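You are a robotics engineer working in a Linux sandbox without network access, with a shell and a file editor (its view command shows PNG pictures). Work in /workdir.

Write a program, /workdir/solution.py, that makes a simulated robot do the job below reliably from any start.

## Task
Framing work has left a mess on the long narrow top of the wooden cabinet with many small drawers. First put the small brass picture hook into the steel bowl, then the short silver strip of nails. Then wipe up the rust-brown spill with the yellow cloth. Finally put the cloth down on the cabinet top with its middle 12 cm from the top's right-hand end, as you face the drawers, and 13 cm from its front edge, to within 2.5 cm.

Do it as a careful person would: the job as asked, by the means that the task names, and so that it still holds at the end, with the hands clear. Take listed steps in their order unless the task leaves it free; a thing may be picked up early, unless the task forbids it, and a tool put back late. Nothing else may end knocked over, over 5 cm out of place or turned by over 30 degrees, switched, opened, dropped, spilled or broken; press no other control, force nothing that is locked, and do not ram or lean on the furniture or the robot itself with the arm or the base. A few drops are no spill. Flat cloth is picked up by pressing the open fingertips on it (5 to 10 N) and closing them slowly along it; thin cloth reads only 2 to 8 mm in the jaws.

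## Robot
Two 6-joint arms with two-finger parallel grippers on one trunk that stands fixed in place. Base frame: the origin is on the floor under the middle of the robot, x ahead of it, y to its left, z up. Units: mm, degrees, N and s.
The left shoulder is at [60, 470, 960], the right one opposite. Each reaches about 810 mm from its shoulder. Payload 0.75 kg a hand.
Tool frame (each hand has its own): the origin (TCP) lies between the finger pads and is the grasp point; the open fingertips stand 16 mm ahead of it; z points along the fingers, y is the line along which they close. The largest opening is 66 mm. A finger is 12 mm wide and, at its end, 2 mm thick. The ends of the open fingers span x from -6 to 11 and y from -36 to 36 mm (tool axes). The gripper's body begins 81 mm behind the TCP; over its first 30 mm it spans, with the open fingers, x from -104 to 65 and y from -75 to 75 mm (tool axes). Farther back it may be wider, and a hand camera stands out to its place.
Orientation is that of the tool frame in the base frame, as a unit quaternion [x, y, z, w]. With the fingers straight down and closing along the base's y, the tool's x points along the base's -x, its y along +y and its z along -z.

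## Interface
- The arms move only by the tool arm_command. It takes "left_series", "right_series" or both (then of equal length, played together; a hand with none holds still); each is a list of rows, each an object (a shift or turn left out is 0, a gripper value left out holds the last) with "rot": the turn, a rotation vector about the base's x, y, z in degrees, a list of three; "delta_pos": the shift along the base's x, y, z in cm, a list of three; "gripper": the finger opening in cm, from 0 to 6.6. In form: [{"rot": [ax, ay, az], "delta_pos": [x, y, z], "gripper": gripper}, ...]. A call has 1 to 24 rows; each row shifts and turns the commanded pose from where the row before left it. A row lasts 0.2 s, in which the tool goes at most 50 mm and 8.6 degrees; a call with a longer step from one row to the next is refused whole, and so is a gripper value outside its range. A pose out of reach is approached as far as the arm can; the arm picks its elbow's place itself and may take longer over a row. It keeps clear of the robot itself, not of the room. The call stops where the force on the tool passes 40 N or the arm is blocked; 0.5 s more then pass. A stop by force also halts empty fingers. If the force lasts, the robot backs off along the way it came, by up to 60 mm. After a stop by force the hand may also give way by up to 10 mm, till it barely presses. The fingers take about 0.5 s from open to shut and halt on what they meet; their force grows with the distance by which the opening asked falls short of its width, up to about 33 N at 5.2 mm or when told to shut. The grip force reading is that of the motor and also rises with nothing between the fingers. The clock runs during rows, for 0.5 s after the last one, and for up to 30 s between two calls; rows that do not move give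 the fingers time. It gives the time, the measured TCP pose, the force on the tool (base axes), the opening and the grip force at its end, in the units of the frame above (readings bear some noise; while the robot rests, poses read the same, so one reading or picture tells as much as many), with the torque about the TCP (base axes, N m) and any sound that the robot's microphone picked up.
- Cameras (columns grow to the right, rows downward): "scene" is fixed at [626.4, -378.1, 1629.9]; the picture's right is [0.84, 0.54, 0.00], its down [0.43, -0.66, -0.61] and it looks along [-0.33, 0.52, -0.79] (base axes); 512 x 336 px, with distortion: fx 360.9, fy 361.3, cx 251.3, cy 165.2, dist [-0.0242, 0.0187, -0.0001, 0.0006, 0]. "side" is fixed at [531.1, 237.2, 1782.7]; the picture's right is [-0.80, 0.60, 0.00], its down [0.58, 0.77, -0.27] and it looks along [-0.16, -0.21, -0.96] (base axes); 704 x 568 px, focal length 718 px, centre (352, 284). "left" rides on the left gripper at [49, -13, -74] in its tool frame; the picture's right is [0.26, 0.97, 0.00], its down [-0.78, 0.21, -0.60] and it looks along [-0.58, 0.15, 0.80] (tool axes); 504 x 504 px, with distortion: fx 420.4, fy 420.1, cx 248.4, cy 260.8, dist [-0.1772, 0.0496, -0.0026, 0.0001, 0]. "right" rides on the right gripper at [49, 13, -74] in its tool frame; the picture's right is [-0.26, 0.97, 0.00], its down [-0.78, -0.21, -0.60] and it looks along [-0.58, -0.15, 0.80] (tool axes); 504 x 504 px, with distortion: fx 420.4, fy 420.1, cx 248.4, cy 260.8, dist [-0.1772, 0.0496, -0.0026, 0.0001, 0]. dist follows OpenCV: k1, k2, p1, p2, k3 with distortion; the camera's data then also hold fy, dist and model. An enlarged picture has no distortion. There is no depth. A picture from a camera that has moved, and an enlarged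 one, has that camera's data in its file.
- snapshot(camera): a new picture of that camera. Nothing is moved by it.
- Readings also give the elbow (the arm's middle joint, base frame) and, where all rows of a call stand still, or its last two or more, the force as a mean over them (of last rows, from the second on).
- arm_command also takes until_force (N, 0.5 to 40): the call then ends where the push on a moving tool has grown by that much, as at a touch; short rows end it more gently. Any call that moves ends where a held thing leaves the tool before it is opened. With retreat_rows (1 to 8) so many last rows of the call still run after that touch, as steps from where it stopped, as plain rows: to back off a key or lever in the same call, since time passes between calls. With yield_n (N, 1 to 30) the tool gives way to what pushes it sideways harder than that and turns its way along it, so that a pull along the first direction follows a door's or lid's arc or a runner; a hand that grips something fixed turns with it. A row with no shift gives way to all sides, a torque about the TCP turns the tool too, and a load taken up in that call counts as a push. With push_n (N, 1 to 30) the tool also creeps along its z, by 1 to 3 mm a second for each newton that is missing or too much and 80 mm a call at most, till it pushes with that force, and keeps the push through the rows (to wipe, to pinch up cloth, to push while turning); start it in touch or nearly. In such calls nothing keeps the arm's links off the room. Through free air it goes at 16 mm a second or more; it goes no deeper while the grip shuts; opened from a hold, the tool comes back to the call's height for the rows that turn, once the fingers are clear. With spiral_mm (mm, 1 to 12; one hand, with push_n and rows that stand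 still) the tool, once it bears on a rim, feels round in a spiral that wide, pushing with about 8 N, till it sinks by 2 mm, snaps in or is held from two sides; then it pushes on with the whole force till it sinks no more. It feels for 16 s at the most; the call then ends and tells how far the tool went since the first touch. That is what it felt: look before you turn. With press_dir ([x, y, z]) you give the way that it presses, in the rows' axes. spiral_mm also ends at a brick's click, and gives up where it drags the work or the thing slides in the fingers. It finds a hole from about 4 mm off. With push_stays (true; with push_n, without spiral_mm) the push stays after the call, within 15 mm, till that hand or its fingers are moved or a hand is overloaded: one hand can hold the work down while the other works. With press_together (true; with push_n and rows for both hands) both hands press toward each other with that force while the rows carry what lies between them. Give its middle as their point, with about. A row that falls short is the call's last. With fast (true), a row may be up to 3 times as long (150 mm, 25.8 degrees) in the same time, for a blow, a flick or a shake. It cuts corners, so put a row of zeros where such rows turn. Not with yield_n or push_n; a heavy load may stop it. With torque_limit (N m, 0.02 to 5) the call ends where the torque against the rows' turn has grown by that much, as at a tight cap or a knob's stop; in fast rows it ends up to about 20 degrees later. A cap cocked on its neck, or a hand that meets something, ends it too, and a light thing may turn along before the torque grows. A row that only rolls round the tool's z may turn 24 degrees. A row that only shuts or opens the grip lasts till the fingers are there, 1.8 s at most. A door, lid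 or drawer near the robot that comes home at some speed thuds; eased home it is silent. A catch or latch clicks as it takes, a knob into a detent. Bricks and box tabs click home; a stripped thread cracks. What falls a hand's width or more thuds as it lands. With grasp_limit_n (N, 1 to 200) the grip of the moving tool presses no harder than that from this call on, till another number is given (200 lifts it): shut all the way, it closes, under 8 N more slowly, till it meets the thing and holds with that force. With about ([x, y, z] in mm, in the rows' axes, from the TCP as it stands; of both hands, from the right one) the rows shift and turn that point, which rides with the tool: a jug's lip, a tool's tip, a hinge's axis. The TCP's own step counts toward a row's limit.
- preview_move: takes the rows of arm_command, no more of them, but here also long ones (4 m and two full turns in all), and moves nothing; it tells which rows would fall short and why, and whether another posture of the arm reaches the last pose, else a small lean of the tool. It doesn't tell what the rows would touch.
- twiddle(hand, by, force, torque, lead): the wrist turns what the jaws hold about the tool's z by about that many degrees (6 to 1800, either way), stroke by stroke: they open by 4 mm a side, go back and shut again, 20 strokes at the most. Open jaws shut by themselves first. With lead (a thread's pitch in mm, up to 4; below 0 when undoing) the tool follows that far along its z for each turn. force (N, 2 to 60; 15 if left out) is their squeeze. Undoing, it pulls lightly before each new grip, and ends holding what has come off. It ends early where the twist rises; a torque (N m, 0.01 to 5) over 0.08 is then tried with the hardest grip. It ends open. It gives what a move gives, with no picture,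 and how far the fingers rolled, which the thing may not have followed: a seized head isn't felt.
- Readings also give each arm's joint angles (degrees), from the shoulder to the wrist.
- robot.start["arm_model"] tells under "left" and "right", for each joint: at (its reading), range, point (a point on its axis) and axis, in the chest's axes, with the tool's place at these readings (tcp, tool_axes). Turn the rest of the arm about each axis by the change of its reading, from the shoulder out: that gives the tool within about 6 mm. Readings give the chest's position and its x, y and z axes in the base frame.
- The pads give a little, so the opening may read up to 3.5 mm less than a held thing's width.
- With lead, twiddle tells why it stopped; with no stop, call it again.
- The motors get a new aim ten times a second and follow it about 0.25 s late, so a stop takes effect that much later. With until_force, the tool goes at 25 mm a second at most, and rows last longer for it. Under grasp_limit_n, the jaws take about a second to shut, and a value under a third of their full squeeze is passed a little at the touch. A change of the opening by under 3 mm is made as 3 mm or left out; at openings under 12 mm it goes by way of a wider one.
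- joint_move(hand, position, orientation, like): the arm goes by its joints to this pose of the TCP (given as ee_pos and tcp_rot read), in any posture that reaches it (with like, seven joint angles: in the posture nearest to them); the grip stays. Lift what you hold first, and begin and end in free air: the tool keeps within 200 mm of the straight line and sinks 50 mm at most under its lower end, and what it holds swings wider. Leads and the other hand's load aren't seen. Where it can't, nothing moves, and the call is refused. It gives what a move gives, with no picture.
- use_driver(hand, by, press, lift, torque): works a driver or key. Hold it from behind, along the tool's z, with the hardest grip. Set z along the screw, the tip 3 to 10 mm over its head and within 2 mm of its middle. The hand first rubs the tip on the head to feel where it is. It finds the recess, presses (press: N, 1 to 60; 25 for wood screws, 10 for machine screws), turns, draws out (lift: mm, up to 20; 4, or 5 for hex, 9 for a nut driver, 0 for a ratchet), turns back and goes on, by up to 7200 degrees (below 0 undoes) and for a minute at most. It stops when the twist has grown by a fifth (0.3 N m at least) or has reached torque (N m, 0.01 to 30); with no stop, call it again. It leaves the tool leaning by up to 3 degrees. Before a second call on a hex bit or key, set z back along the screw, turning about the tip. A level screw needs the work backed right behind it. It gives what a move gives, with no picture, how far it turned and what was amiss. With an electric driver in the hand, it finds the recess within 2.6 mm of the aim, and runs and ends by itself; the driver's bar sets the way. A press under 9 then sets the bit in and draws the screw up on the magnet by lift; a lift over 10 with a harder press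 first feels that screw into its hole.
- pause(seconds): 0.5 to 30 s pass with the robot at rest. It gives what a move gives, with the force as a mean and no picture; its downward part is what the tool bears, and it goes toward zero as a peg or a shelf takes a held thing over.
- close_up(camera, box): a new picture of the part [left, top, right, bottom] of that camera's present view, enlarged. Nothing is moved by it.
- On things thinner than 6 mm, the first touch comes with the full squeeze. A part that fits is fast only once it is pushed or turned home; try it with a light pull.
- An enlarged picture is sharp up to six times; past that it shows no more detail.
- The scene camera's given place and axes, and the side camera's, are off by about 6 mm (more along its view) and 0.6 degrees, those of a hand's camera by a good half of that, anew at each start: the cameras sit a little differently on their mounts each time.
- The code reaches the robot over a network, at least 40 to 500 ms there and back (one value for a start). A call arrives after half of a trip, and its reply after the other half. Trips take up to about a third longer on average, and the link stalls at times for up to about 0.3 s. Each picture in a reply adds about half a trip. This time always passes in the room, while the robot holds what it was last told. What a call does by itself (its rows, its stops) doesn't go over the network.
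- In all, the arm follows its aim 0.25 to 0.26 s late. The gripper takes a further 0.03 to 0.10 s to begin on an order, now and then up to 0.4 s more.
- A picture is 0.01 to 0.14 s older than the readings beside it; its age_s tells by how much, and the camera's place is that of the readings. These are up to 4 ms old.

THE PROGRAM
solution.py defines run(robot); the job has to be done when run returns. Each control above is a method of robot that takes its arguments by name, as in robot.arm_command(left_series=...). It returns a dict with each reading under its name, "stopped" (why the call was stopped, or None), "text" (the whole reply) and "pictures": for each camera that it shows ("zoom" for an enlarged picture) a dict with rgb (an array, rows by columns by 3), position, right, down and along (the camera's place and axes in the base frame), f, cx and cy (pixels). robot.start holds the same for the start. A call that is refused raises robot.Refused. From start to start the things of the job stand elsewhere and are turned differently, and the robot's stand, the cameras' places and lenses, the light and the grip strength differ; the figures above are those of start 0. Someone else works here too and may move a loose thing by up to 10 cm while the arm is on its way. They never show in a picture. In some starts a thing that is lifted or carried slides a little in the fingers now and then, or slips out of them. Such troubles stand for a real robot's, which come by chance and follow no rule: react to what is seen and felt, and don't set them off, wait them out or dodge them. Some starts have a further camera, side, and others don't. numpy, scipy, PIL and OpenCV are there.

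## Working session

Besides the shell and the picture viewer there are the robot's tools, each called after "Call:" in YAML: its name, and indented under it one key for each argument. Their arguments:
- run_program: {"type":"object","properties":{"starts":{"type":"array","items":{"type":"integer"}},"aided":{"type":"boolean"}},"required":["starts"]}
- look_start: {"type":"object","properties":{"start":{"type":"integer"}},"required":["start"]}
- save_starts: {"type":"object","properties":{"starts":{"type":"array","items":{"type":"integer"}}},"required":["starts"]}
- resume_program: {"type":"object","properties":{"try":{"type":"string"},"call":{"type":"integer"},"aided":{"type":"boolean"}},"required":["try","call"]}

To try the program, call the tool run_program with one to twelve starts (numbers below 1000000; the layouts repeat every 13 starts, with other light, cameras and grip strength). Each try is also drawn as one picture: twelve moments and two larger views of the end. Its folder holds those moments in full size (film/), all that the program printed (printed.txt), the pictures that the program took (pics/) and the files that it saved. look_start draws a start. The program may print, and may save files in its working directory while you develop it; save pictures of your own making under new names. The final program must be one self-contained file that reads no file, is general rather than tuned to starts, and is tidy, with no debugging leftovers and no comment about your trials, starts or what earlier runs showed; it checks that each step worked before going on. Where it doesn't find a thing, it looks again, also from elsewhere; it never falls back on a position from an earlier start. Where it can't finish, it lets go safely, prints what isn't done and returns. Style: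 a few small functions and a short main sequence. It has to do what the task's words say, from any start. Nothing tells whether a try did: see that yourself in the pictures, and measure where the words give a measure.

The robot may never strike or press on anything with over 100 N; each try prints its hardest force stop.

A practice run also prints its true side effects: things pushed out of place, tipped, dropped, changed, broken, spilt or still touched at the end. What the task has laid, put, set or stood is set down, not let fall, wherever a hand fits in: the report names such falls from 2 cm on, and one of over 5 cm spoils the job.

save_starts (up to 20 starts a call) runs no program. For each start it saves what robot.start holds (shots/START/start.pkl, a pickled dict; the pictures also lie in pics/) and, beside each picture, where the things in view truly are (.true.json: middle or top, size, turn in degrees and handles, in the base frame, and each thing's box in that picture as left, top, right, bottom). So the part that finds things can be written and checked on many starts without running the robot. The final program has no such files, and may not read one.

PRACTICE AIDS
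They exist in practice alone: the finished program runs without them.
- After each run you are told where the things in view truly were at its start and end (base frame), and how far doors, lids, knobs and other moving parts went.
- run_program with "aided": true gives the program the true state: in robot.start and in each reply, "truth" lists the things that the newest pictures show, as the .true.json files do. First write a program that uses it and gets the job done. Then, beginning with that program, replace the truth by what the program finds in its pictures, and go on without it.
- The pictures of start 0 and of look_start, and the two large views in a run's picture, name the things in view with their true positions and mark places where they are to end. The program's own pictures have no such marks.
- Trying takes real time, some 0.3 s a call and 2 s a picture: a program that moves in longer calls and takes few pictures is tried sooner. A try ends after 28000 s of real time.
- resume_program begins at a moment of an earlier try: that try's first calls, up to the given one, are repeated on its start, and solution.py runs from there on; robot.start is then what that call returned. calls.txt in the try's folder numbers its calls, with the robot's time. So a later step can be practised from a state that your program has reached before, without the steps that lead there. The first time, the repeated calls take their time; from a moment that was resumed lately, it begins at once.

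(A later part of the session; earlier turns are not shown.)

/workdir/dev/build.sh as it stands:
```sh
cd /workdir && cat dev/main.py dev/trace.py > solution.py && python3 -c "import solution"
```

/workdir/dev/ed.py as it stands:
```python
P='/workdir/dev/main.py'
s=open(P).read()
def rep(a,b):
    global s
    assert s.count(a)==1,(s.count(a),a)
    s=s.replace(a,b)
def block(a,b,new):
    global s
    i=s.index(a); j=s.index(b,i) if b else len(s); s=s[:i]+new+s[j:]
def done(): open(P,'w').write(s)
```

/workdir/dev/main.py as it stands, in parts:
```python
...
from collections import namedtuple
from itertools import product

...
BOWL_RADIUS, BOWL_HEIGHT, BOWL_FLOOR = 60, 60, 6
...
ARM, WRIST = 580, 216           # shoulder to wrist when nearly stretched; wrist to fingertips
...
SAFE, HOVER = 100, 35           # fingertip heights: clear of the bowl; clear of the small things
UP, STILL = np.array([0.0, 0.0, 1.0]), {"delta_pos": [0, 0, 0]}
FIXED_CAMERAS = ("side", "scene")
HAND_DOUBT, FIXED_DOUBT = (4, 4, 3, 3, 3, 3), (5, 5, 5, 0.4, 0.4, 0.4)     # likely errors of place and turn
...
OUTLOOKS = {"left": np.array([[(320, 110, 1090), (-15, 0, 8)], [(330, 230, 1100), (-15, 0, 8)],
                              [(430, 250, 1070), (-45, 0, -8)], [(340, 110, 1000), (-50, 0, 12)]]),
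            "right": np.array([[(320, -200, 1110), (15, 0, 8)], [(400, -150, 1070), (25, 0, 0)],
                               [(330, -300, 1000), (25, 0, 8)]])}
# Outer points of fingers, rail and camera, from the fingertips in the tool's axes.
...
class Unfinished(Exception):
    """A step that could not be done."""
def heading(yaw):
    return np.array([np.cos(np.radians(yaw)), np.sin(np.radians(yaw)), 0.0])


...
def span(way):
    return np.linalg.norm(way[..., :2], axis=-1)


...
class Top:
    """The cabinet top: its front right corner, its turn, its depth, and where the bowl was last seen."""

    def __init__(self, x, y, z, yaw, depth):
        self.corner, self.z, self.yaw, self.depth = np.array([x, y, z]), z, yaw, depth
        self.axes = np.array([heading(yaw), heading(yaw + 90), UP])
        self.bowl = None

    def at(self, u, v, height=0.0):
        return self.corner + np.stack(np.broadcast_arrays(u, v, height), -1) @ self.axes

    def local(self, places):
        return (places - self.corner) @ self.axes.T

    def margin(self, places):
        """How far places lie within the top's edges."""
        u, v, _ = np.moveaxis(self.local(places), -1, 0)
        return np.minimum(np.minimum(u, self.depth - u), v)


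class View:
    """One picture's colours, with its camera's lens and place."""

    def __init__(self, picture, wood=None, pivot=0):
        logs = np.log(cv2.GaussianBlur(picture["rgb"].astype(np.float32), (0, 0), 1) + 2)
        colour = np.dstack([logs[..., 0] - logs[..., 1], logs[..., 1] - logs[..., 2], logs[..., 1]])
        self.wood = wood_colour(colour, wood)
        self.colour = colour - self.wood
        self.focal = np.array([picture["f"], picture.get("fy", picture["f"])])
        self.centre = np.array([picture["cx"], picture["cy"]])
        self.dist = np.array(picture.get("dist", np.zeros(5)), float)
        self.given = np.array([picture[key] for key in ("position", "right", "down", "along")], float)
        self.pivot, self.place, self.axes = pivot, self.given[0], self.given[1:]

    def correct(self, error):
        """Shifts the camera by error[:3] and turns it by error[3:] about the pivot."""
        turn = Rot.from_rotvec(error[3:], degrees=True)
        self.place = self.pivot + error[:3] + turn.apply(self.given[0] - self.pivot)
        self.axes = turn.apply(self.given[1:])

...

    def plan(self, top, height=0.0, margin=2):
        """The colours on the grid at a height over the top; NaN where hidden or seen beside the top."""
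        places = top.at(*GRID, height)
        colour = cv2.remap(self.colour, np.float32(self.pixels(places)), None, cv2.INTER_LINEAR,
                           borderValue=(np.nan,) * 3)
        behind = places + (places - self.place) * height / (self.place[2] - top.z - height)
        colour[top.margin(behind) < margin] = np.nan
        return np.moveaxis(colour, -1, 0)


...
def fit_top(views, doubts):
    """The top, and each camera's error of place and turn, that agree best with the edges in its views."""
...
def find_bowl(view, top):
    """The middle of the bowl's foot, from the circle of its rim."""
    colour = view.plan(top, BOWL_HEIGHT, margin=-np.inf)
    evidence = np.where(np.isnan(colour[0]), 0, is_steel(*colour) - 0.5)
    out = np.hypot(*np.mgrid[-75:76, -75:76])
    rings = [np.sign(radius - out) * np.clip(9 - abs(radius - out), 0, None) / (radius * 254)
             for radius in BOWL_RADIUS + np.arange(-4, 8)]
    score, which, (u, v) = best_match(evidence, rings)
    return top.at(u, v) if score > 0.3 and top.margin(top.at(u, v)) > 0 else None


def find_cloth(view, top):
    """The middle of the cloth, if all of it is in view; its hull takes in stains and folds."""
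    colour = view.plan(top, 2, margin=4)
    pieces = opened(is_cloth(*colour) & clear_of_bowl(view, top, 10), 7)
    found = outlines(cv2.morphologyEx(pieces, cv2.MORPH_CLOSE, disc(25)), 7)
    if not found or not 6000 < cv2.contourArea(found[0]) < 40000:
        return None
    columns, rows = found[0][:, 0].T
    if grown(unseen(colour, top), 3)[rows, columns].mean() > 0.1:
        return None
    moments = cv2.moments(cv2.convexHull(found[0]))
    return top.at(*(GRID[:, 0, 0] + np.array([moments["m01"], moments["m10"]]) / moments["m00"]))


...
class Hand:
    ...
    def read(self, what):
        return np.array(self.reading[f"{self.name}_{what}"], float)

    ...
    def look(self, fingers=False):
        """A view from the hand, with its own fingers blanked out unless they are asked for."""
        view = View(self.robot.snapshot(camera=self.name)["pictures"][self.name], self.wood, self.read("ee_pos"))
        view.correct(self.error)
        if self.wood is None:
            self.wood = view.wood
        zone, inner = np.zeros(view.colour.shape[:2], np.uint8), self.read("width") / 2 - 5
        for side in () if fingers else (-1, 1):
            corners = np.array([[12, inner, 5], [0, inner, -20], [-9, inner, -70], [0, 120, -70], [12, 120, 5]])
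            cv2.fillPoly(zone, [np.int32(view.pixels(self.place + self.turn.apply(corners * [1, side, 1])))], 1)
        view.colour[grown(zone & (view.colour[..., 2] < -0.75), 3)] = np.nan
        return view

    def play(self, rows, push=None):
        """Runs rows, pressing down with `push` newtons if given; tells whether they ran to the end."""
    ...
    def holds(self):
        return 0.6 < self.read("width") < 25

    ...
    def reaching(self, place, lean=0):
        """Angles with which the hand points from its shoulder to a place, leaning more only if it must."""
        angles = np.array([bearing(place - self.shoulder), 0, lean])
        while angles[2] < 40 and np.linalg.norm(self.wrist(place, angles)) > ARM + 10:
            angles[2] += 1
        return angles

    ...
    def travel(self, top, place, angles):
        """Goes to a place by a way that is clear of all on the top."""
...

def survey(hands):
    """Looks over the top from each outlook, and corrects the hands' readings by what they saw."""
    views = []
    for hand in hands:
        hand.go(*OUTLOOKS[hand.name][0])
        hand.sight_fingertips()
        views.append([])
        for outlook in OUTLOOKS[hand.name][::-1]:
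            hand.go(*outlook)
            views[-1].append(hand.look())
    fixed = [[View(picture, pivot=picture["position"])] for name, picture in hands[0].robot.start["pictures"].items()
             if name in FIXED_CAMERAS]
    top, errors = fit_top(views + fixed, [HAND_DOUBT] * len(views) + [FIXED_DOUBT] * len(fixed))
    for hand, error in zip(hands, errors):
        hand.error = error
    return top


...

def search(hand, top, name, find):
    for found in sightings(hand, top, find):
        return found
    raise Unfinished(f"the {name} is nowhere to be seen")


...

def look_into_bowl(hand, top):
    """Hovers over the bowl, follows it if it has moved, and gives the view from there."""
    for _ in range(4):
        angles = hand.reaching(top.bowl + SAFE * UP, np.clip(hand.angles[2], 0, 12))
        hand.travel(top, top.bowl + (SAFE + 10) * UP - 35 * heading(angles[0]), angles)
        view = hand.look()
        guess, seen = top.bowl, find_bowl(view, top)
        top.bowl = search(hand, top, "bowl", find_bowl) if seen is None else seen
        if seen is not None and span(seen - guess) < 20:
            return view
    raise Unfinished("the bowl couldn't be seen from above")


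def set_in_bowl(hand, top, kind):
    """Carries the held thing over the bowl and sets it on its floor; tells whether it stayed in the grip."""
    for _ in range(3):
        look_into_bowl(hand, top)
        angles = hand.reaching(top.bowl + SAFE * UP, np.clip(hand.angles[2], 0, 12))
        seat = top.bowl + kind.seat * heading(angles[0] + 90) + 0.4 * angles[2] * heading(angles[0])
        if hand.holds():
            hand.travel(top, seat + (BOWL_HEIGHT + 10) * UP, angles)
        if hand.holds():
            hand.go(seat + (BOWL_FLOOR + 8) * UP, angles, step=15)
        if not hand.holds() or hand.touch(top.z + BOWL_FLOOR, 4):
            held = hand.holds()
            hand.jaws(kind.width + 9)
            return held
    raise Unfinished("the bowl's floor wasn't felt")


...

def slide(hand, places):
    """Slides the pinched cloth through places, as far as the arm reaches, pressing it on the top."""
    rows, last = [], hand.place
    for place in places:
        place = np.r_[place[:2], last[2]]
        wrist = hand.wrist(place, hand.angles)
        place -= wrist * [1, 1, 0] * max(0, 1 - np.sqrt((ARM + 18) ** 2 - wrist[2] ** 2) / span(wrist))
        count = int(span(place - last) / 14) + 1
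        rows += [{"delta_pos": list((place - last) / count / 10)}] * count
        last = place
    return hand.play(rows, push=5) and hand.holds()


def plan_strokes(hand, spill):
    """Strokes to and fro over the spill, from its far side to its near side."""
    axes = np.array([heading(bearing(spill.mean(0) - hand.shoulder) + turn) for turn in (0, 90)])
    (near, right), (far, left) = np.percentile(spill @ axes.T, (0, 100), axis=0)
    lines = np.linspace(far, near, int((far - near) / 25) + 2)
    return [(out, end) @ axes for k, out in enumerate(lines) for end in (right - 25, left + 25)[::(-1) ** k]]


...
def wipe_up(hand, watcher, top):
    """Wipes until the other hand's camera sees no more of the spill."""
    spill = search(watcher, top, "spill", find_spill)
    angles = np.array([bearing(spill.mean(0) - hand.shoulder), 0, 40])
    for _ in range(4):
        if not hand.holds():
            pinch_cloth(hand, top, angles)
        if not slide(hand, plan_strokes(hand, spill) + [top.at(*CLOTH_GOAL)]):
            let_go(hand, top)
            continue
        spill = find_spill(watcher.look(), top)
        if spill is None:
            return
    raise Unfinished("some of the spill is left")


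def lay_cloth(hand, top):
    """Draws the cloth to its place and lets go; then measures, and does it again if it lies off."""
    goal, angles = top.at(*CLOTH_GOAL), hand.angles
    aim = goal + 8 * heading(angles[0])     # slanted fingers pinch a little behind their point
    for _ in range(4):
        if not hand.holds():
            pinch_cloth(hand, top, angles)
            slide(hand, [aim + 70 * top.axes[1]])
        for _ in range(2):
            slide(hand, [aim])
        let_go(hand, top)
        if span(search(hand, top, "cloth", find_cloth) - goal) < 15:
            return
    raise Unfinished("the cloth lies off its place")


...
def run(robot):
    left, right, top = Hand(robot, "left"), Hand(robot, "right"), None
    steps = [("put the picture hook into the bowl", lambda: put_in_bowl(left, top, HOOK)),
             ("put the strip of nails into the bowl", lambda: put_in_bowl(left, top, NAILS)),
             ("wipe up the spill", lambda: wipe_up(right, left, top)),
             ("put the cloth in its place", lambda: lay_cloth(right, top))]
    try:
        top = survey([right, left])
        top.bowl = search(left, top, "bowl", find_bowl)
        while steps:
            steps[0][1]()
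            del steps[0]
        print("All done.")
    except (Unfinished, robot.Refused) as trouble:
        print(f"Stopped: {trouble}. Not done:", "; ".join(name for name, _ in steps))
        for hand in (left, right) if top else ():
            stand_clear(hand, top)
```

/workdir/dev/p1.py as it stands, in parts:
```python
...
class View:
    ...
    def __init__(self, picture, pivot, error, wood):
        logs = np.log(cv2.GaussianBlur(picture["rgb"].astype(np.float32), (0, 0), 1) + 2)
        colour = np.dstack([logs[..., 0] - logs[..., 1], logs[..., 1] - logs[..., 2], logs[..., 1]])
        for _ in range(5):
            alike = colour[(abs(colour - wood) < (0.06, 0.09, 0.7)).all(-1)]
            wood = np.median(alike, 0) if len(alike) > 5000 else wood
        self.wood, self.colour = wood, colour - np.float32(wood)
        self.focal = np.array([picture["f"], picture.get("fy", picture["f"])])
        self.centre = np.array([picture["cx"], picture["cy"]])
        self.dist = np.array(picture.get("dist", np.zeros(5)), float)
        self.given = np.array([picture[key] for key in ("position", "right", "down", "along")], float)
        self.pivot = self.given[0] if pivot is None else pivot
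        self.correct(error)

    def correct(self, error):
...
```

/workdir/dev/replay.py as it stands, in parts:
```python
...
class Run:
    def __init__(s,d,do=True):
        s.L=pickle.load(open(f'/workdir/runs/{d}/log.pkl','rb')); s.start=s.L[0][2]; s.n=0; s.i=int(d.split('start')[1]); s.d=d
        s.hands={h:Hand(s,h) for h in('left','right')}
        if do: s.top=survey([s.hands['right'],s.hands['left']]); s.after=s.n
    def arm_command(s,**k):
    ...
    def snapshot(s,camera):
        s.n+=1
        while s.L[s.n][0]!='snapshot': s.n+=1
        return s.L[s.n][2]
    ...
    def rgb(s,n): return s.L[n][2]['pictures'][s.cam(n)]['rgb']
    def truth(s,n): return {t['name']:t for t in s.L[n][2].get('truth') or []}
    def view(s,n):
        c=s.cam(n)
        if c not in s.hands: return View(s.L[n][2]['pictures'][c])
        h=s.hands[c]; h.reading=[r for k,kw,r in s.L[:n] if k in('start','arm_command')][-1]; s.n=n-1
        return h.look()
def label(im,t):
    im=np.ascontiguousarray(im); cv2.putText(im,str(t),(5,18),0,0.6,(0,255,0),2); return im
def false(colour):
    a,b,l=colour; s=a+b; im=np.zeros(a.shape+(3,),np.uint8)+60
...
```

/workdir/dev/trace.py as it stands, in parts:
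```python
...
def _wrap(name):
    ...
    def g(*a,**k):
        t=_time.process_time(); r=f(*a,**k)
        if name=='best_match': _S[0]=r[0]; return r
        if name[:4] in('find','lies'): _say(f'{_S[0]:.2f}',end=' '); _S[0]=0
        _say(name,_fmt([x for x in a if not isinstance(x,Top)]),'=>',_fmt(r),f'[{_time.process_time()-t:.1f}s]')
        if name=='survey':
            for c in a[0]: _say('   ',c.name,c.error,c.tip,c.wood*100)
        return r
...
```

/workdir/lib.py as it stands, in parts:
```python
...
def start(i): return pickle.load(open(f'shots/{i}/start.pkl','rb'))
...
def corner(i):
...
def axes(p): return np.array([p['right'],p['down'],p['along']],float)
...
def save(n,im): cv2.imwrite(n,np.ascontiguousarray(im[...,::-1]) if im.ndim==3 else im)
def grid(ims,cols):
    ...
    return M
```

```bash
cd /workdir && cat dev/t10.py; grep -B1 find_bowl runs/014_start8/out.txt | grep -o '^  #[0-9]* snapshot\|^[0-9.]* find_bowl.*' | paste - - | cut -c1-90
```

```text
exec(open('dev/replay.py').read())
import sys,re
ims=[]
for d in sys.argv[1:]:
    R=Run(d); txt=open(f'runs/{d}/out.txt').read()
    ns=[(int(n),float(s)) for n,s in re.findall(r'#(\d+) snapshot.*\n(\S+) find_bowl',txt)]
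    ns=sorted([x for x in ns if R.view(x[0]).place[2]<1110],key=lambda x:x[1])[:2]
    for n,s in ns:
        v=R.view(n); ims+=[label(cv2.resize(R.rgb(n),(380,380),interpolation=cv2.INTER_AREA),f'{d[9:]} {n} {s}'),cv2.resize(false(np.moveaxis(v.colour,-1,0)),(380,380),interpolation=cv2.INTER_AREA)]
save('v/a.png',grid(ims,4))
  #23 snapshot	0.17 find_bowl (View) => None [0.4s]
  #25 snapshot	0.71 find_bowl (View) => [521.  292.6 854.1] [0.4s]
  #41 snapshot	0.11 find_bowl (View) => None [0.4s]
  #43 snapshot	0.17 find_bowl (View) => None [0.4s]
  #45 snapshot	0.18 find_bowl (View) => None [0.4s]
  #47 snapshot	0.27 find_bowl (View) => None [0.4s]
  #49 snapshot	0.12 find_bowl (View) => None [0.4s]
  #50 snapshot	0.89 find_bowl (View) => [588.1 271.7 854.1] [0.4s]
  #52 snapshot	0.48 find_bowl (View) => [588.1 275.7 854.1] [0.4s]
  #59 snapshot	0.44 find_bowl (View) => [588.1 275.7 854.1] [0.4s]
  #75 snapshot	0.50 find_bowl (View) => [588.1 275.7 854.1] [0.4s]
  #86 snapshot	0.45 find_bowl (View) => [588.1 275.7 854.1] [0.5s]
```

```bash
cd /workdir && cat > dev/t10.py <<'EOF'
exec(open('dev/replay.py').read())
import sys,re
ims=[]
for a in sys.argv[1:]:
    d,ns=a.split(':'); R=Run(d)
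    for n in map(int,ns.split(',')):
        v=R.view(n); ims+=[label(cv2.resize(R.rgb(n),(300,300),interpolation=cv2.INTER_AREA),f'{d[9:]} {n}'),cv2.resize(false(np.moveaxis(v.colour,-1,0)),(300,300),interpolation=cv2.INTER_AREA)]
save('v/a.png',grid(ims,4))
EOF
git show 2>/dev/null | head -1; sed -i 's#^exec(open(./workdir/dev/main.py.).read())#import os; exec(open("/workdir/dev/main.py").read())#' dev/replay.py; python3 dev/t10.py 014_start8:23,41,43,45,47,52
```

```text
(no output)
```

View /workdir/v/a.png

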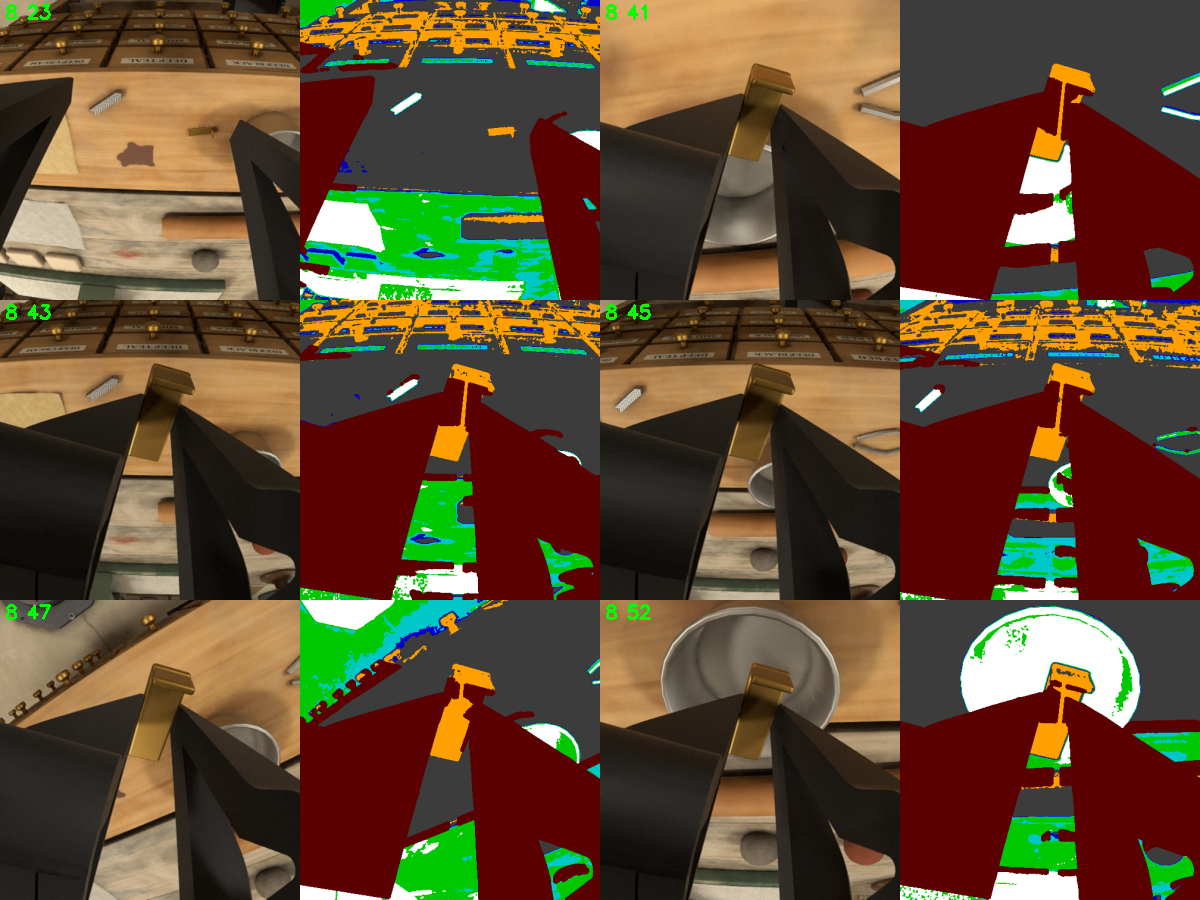

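```bash
cd /workdir && cat > /tmp/e.py <<'EOF'
exec(open('/workdir/dev/ed.py').read())
rep('from itertools import product','from itertools import chain, product')
rep('''            "right": np.array([[(320, -200, 1110), (15, 0, 8)], [(400, -150, 1070), (25, 0, 0)],
                               [(330, -300, 1000), (25, 0, 8)]])}''','''            "right": np.array([[(320, -200, 1110), (15, 0, 8)], [(320, -210, 1170), (20, 0, 16)],
                               [(400, -150, 1070), (25, 0, 0)], [(330, -300, 1000), (25, 0, 8)]])}''')
rep('''    """The cabinet top: its front right corner, its turn, its depth, and where the bowl was last seen."""
''','''    """The cabinet top's front right corner, turn and depth; the bowl's last place; the fixed cameras' errors."""
''')
rep('        self.bowl = None\n','        self.bowl, self.cameras = None, {}\n')
rep('wood=None, pivot=0):','wood=None, pivot=None, error=(0,) * 6):')
rep('''        self.pivot, self.place, self.axes = pivot, self.given[0], self.given[1:]
''','''        self.pivot = self.given[0] if pivot is None else pivot
        self.correct(error)
''')
rep('''        view = View(self.robot.snapshot(camera=self.name)["pictures"][self.name], self.wood, self.read("ee_pos"))
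        view.correct(self.error)
''','''        picture = self.robot.snapshot(camera=self.name)["pictures"][self.name]
        view = View(picture, self.wood, self.read("ee_pos"), self.error)
''')
block('    fixed = [[View(picture','def search(','''    fixed = {name: [View(picture)] for name, picture in hands[0].reading_pictures if name in FIXED_CAMERAS}
    top, errors = fit_top([*views, *fixed.values()], [HAND_DOUBT] * len(views) + [FIXED_DOUBT] * len(fixed))
    for hand, error in zip(hands, errors):
        hand.error = error
    top.cameras = dict(zip(fixed, errors[len(hands):]))
    return top


def fixed_views(robot, top):
    for name, error in top.cameras.items():
        yield View(robot.snapshot(camera=name)["pictures"][name], error=error)


def outlook_views(hand, top):
    """Shut fingers hide the far half of the picture, so a hand that holds something leans further."""
    for place, angles in OUTLOOKS[hand.name]:
        if np.linalg.norm(hand.place - place) > 25:
            hand.travel(top, place, angles + [0, 0, 20 * hand.holds()])
        yield hand.look()


def sightings(hand, top, find, *what, rounds=1):
    """Whatever `find` finds in one view after the other; a laden hand moves only if it has to."""
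    for _ in range(rounds):
        at_once = fixed_views(hand.robot, top) if hand.holds() else ()
        for view in chain(at_once, outlook_views(hand, top), fixed_views(hand.robot, top)):
            found = find(view, top, *what)
            if found is not None:
                yield found


''')
rep('hands[0].reading_pictures','robot.start["pictures"].items()')
rep('def survey(hands):','def survey(robot, hands):')
rep('survey([right, left])','survey(robot, [right, left])')
rep('''    return top.at(u, v) if score > 0.3 and top.margin(top.at(u, v)) > 0 else None''','''    return top.at(u, v) if score > (0.3 if view.is_near(top) else 0.45) and top.margin(top.at(u, v)) > 0 else None''')
rep('''    def plan(self, top''','''    def is_near(self, top):
        return self.place[2] < top.z + 160

    def plan(self, top''')
rep('''    def is_near(self, top):
        return self.place[2] < top.z + 160

''','')
rep('''    return top.at(u, v) if score > (0.3 if view.is_near(top) else 0.45) and top.margin(top.at(u, v)) > 0 else None''','''    enough = 0.3 if view.place[2] < top.z + 250 else 0.45
    return top.at(u, v) if score > enough and top.margin(top.at(u, v)) > 0 else None''')
rep('view.plan(top, 2, margin=4)','view.plan(top, 5, margin=4)')
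rep('[rows, columns].mean() > 0.1:','[rows, columns].mean() > 0.13:')
rep('''    aim = goal + 8 * heading(angles[0])     # slanted fingers pinch a little behind their point
''','''    # Slanted fingers pinch a little behind their point, and the cloth runs on a little as it spreads.
    aim = goal + 7 * heading(angles[0]) + 6 * top.axes[1]
''')
rep('- goal) < 15:','- goal) < 16:')
done()
EOF
python3 /tmp/e.py && sed -i "s/s.top=survey(\[/s.top=survey(s,[/" dev/replay.py && sed -i "s/for c in a\[0\]: _say/for c in a[1]: _say/" dev/trace.py && sh dev/build.sh && cat > /tmp/t.py <<'EOF'
exec(open('/workdir/dev/replay.py').read())
_b=best_match
def best_match(*a):
    global S; r=_b(*a); S=r[0]; return r
for i in range(20):
    st=start(i); top=Top(*corner(i),0,260); t=truth(i)['weighing bowl']['centre']; s=f'{i} '
    for c in FIXED_CAMERAS:
        if c in st['pictures']:
            f=find_bowl(View(st['pictures'][c]),top); s+=f'{c} {S:.2f} {None if f is None else (f-t)[:2].round()} '
    print(s)
EOF
python3 /tmp/t.py
```

```text
0 side 0.91 [-4. -7.] scene 0.80 [ -4. -10.] 
1 side 0.89 [3. 3.] scene 0.79 [14.  9.] 
2 side 0.74 [-3. 10.] scene 0.54 [3. 0.] 
3 side 0.68 [ 2. -1.] scene 0.67 [-3.  2.] 
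4 side 0.75 [6. 6.] scene 0.75 [-12. -20.] 
5 side 0.88 [5. 0.] scene 0.91 [ 0. -4.] 
6 side 0.88 [1. 4.] scene 0.86 [-2.  4.] 
7 side 0.89 [  4. -13.] scene 0.61 [-3.  2.] 
8 side 0.84 [-3. -1.] scene 0.81 [ 1. -1.] 
9 side 0.88 [ 1. -2.] scene 0.88 [2. 6.] 
10 side 0.86 [ 2. -1.] scene 0.90 [ 2. -2.] 
11 side 0.75 [-1.  1.] scene 0.46 [ 6. -5.] 
12 side 0.67 [-3.  6.] scene 0.43 None 
13 side 0.84 [0. 5.] scene 0.75 [-5.  7.] 
14 side 0.88 [3. 7.] scene 0.76 [-9. -4.] 
15 side 0.74 [ 0. -3.] scene 0.55 [ 9. 13.] 
16 side 0.83 [ 1. -3.] scene 0.41 None 
17 side 0.87 [-6.  1.] scene 0.84 [ 9. -2.] 
18 side 0.88 [-6. -8.] scene 0.88 [5. 0.] 
19 side 0.88 [-1.  2.] scene 0.89 [ 7. -4.] 
```

```bash
cd /workdir && cat > /tmp/e.py <<'EOF'
exec(open('/workdir/dev/ed.py').read())
rep('''    enough = 0.3 if view.place[2] < top.z + 250 else 0.45
    return top.at(u, v) if score > enough and''','''    return top.at(u, v) if score > 0.3 and''')
block('def look_into_bowl(','def set_in_bowl(','''def look_into_bowl(hand, top):
    """Hovers over the bowl, follows it if it has moved, and gives the view from there."""
    for seen in chain([top.bowl], sightings(hand, top, find_bowl)):
        for _ in range(3):
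            angles = hand.reaching(seen + SAFE * UP, np.clip(hand.angles[2], 0, 12))
            hand.travel(top, seen + (SAFE + 10) * UP - 35 * heading(angles[0]), angles)
            view = hand.look()
            guess, seen = seen, find_bowl(view, top)
            if seen is None:
                break
            if span(seen - guess) < 20:
                top.bowl = seen
                return view
    raise Unfinished("the bowl couldn't be seen from above")


''')
block('def slide(','def plan_strokes(','''def slide(hand, top, places):
    """Slides the pinched cloth through places, pressing it on the top, within reach and clear of the bowl."""
    rows, last = [], hand.place
    for place in places:
        place = np.r_[place[:2], last[2]]
        wrist, bowl = hand.wrist(place, hand.angles), top.bowl - place
        place -= wrist * [1, 1, 0] * max(0, 1 - np.sqrt((ARM + 18) ** 2 - wrist[2] ** 2) / span(wrist))
        place -= bowl * [1, 1, 0] * max(0, (BOWL_RADIUS + 35) / span(bowl) - 1)
        count = int(span(place - last) / 14) + 1
        rows += [{"delta_pos": list((place - last) / count / 10)}] * count
        last = place
    return hand.play(rows, push=5) and hand.holds()


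''')
s=s.replace('slide(hand, plan','slide(hand, top, plan').replace('slide(hand, [','slide(hand, top, [')
done()
EOF
python3 /tmp/e.py && sh dev/build.sh && cat > dev/fin.py <<'EOF'
EOF
```

```text
(no output)
```

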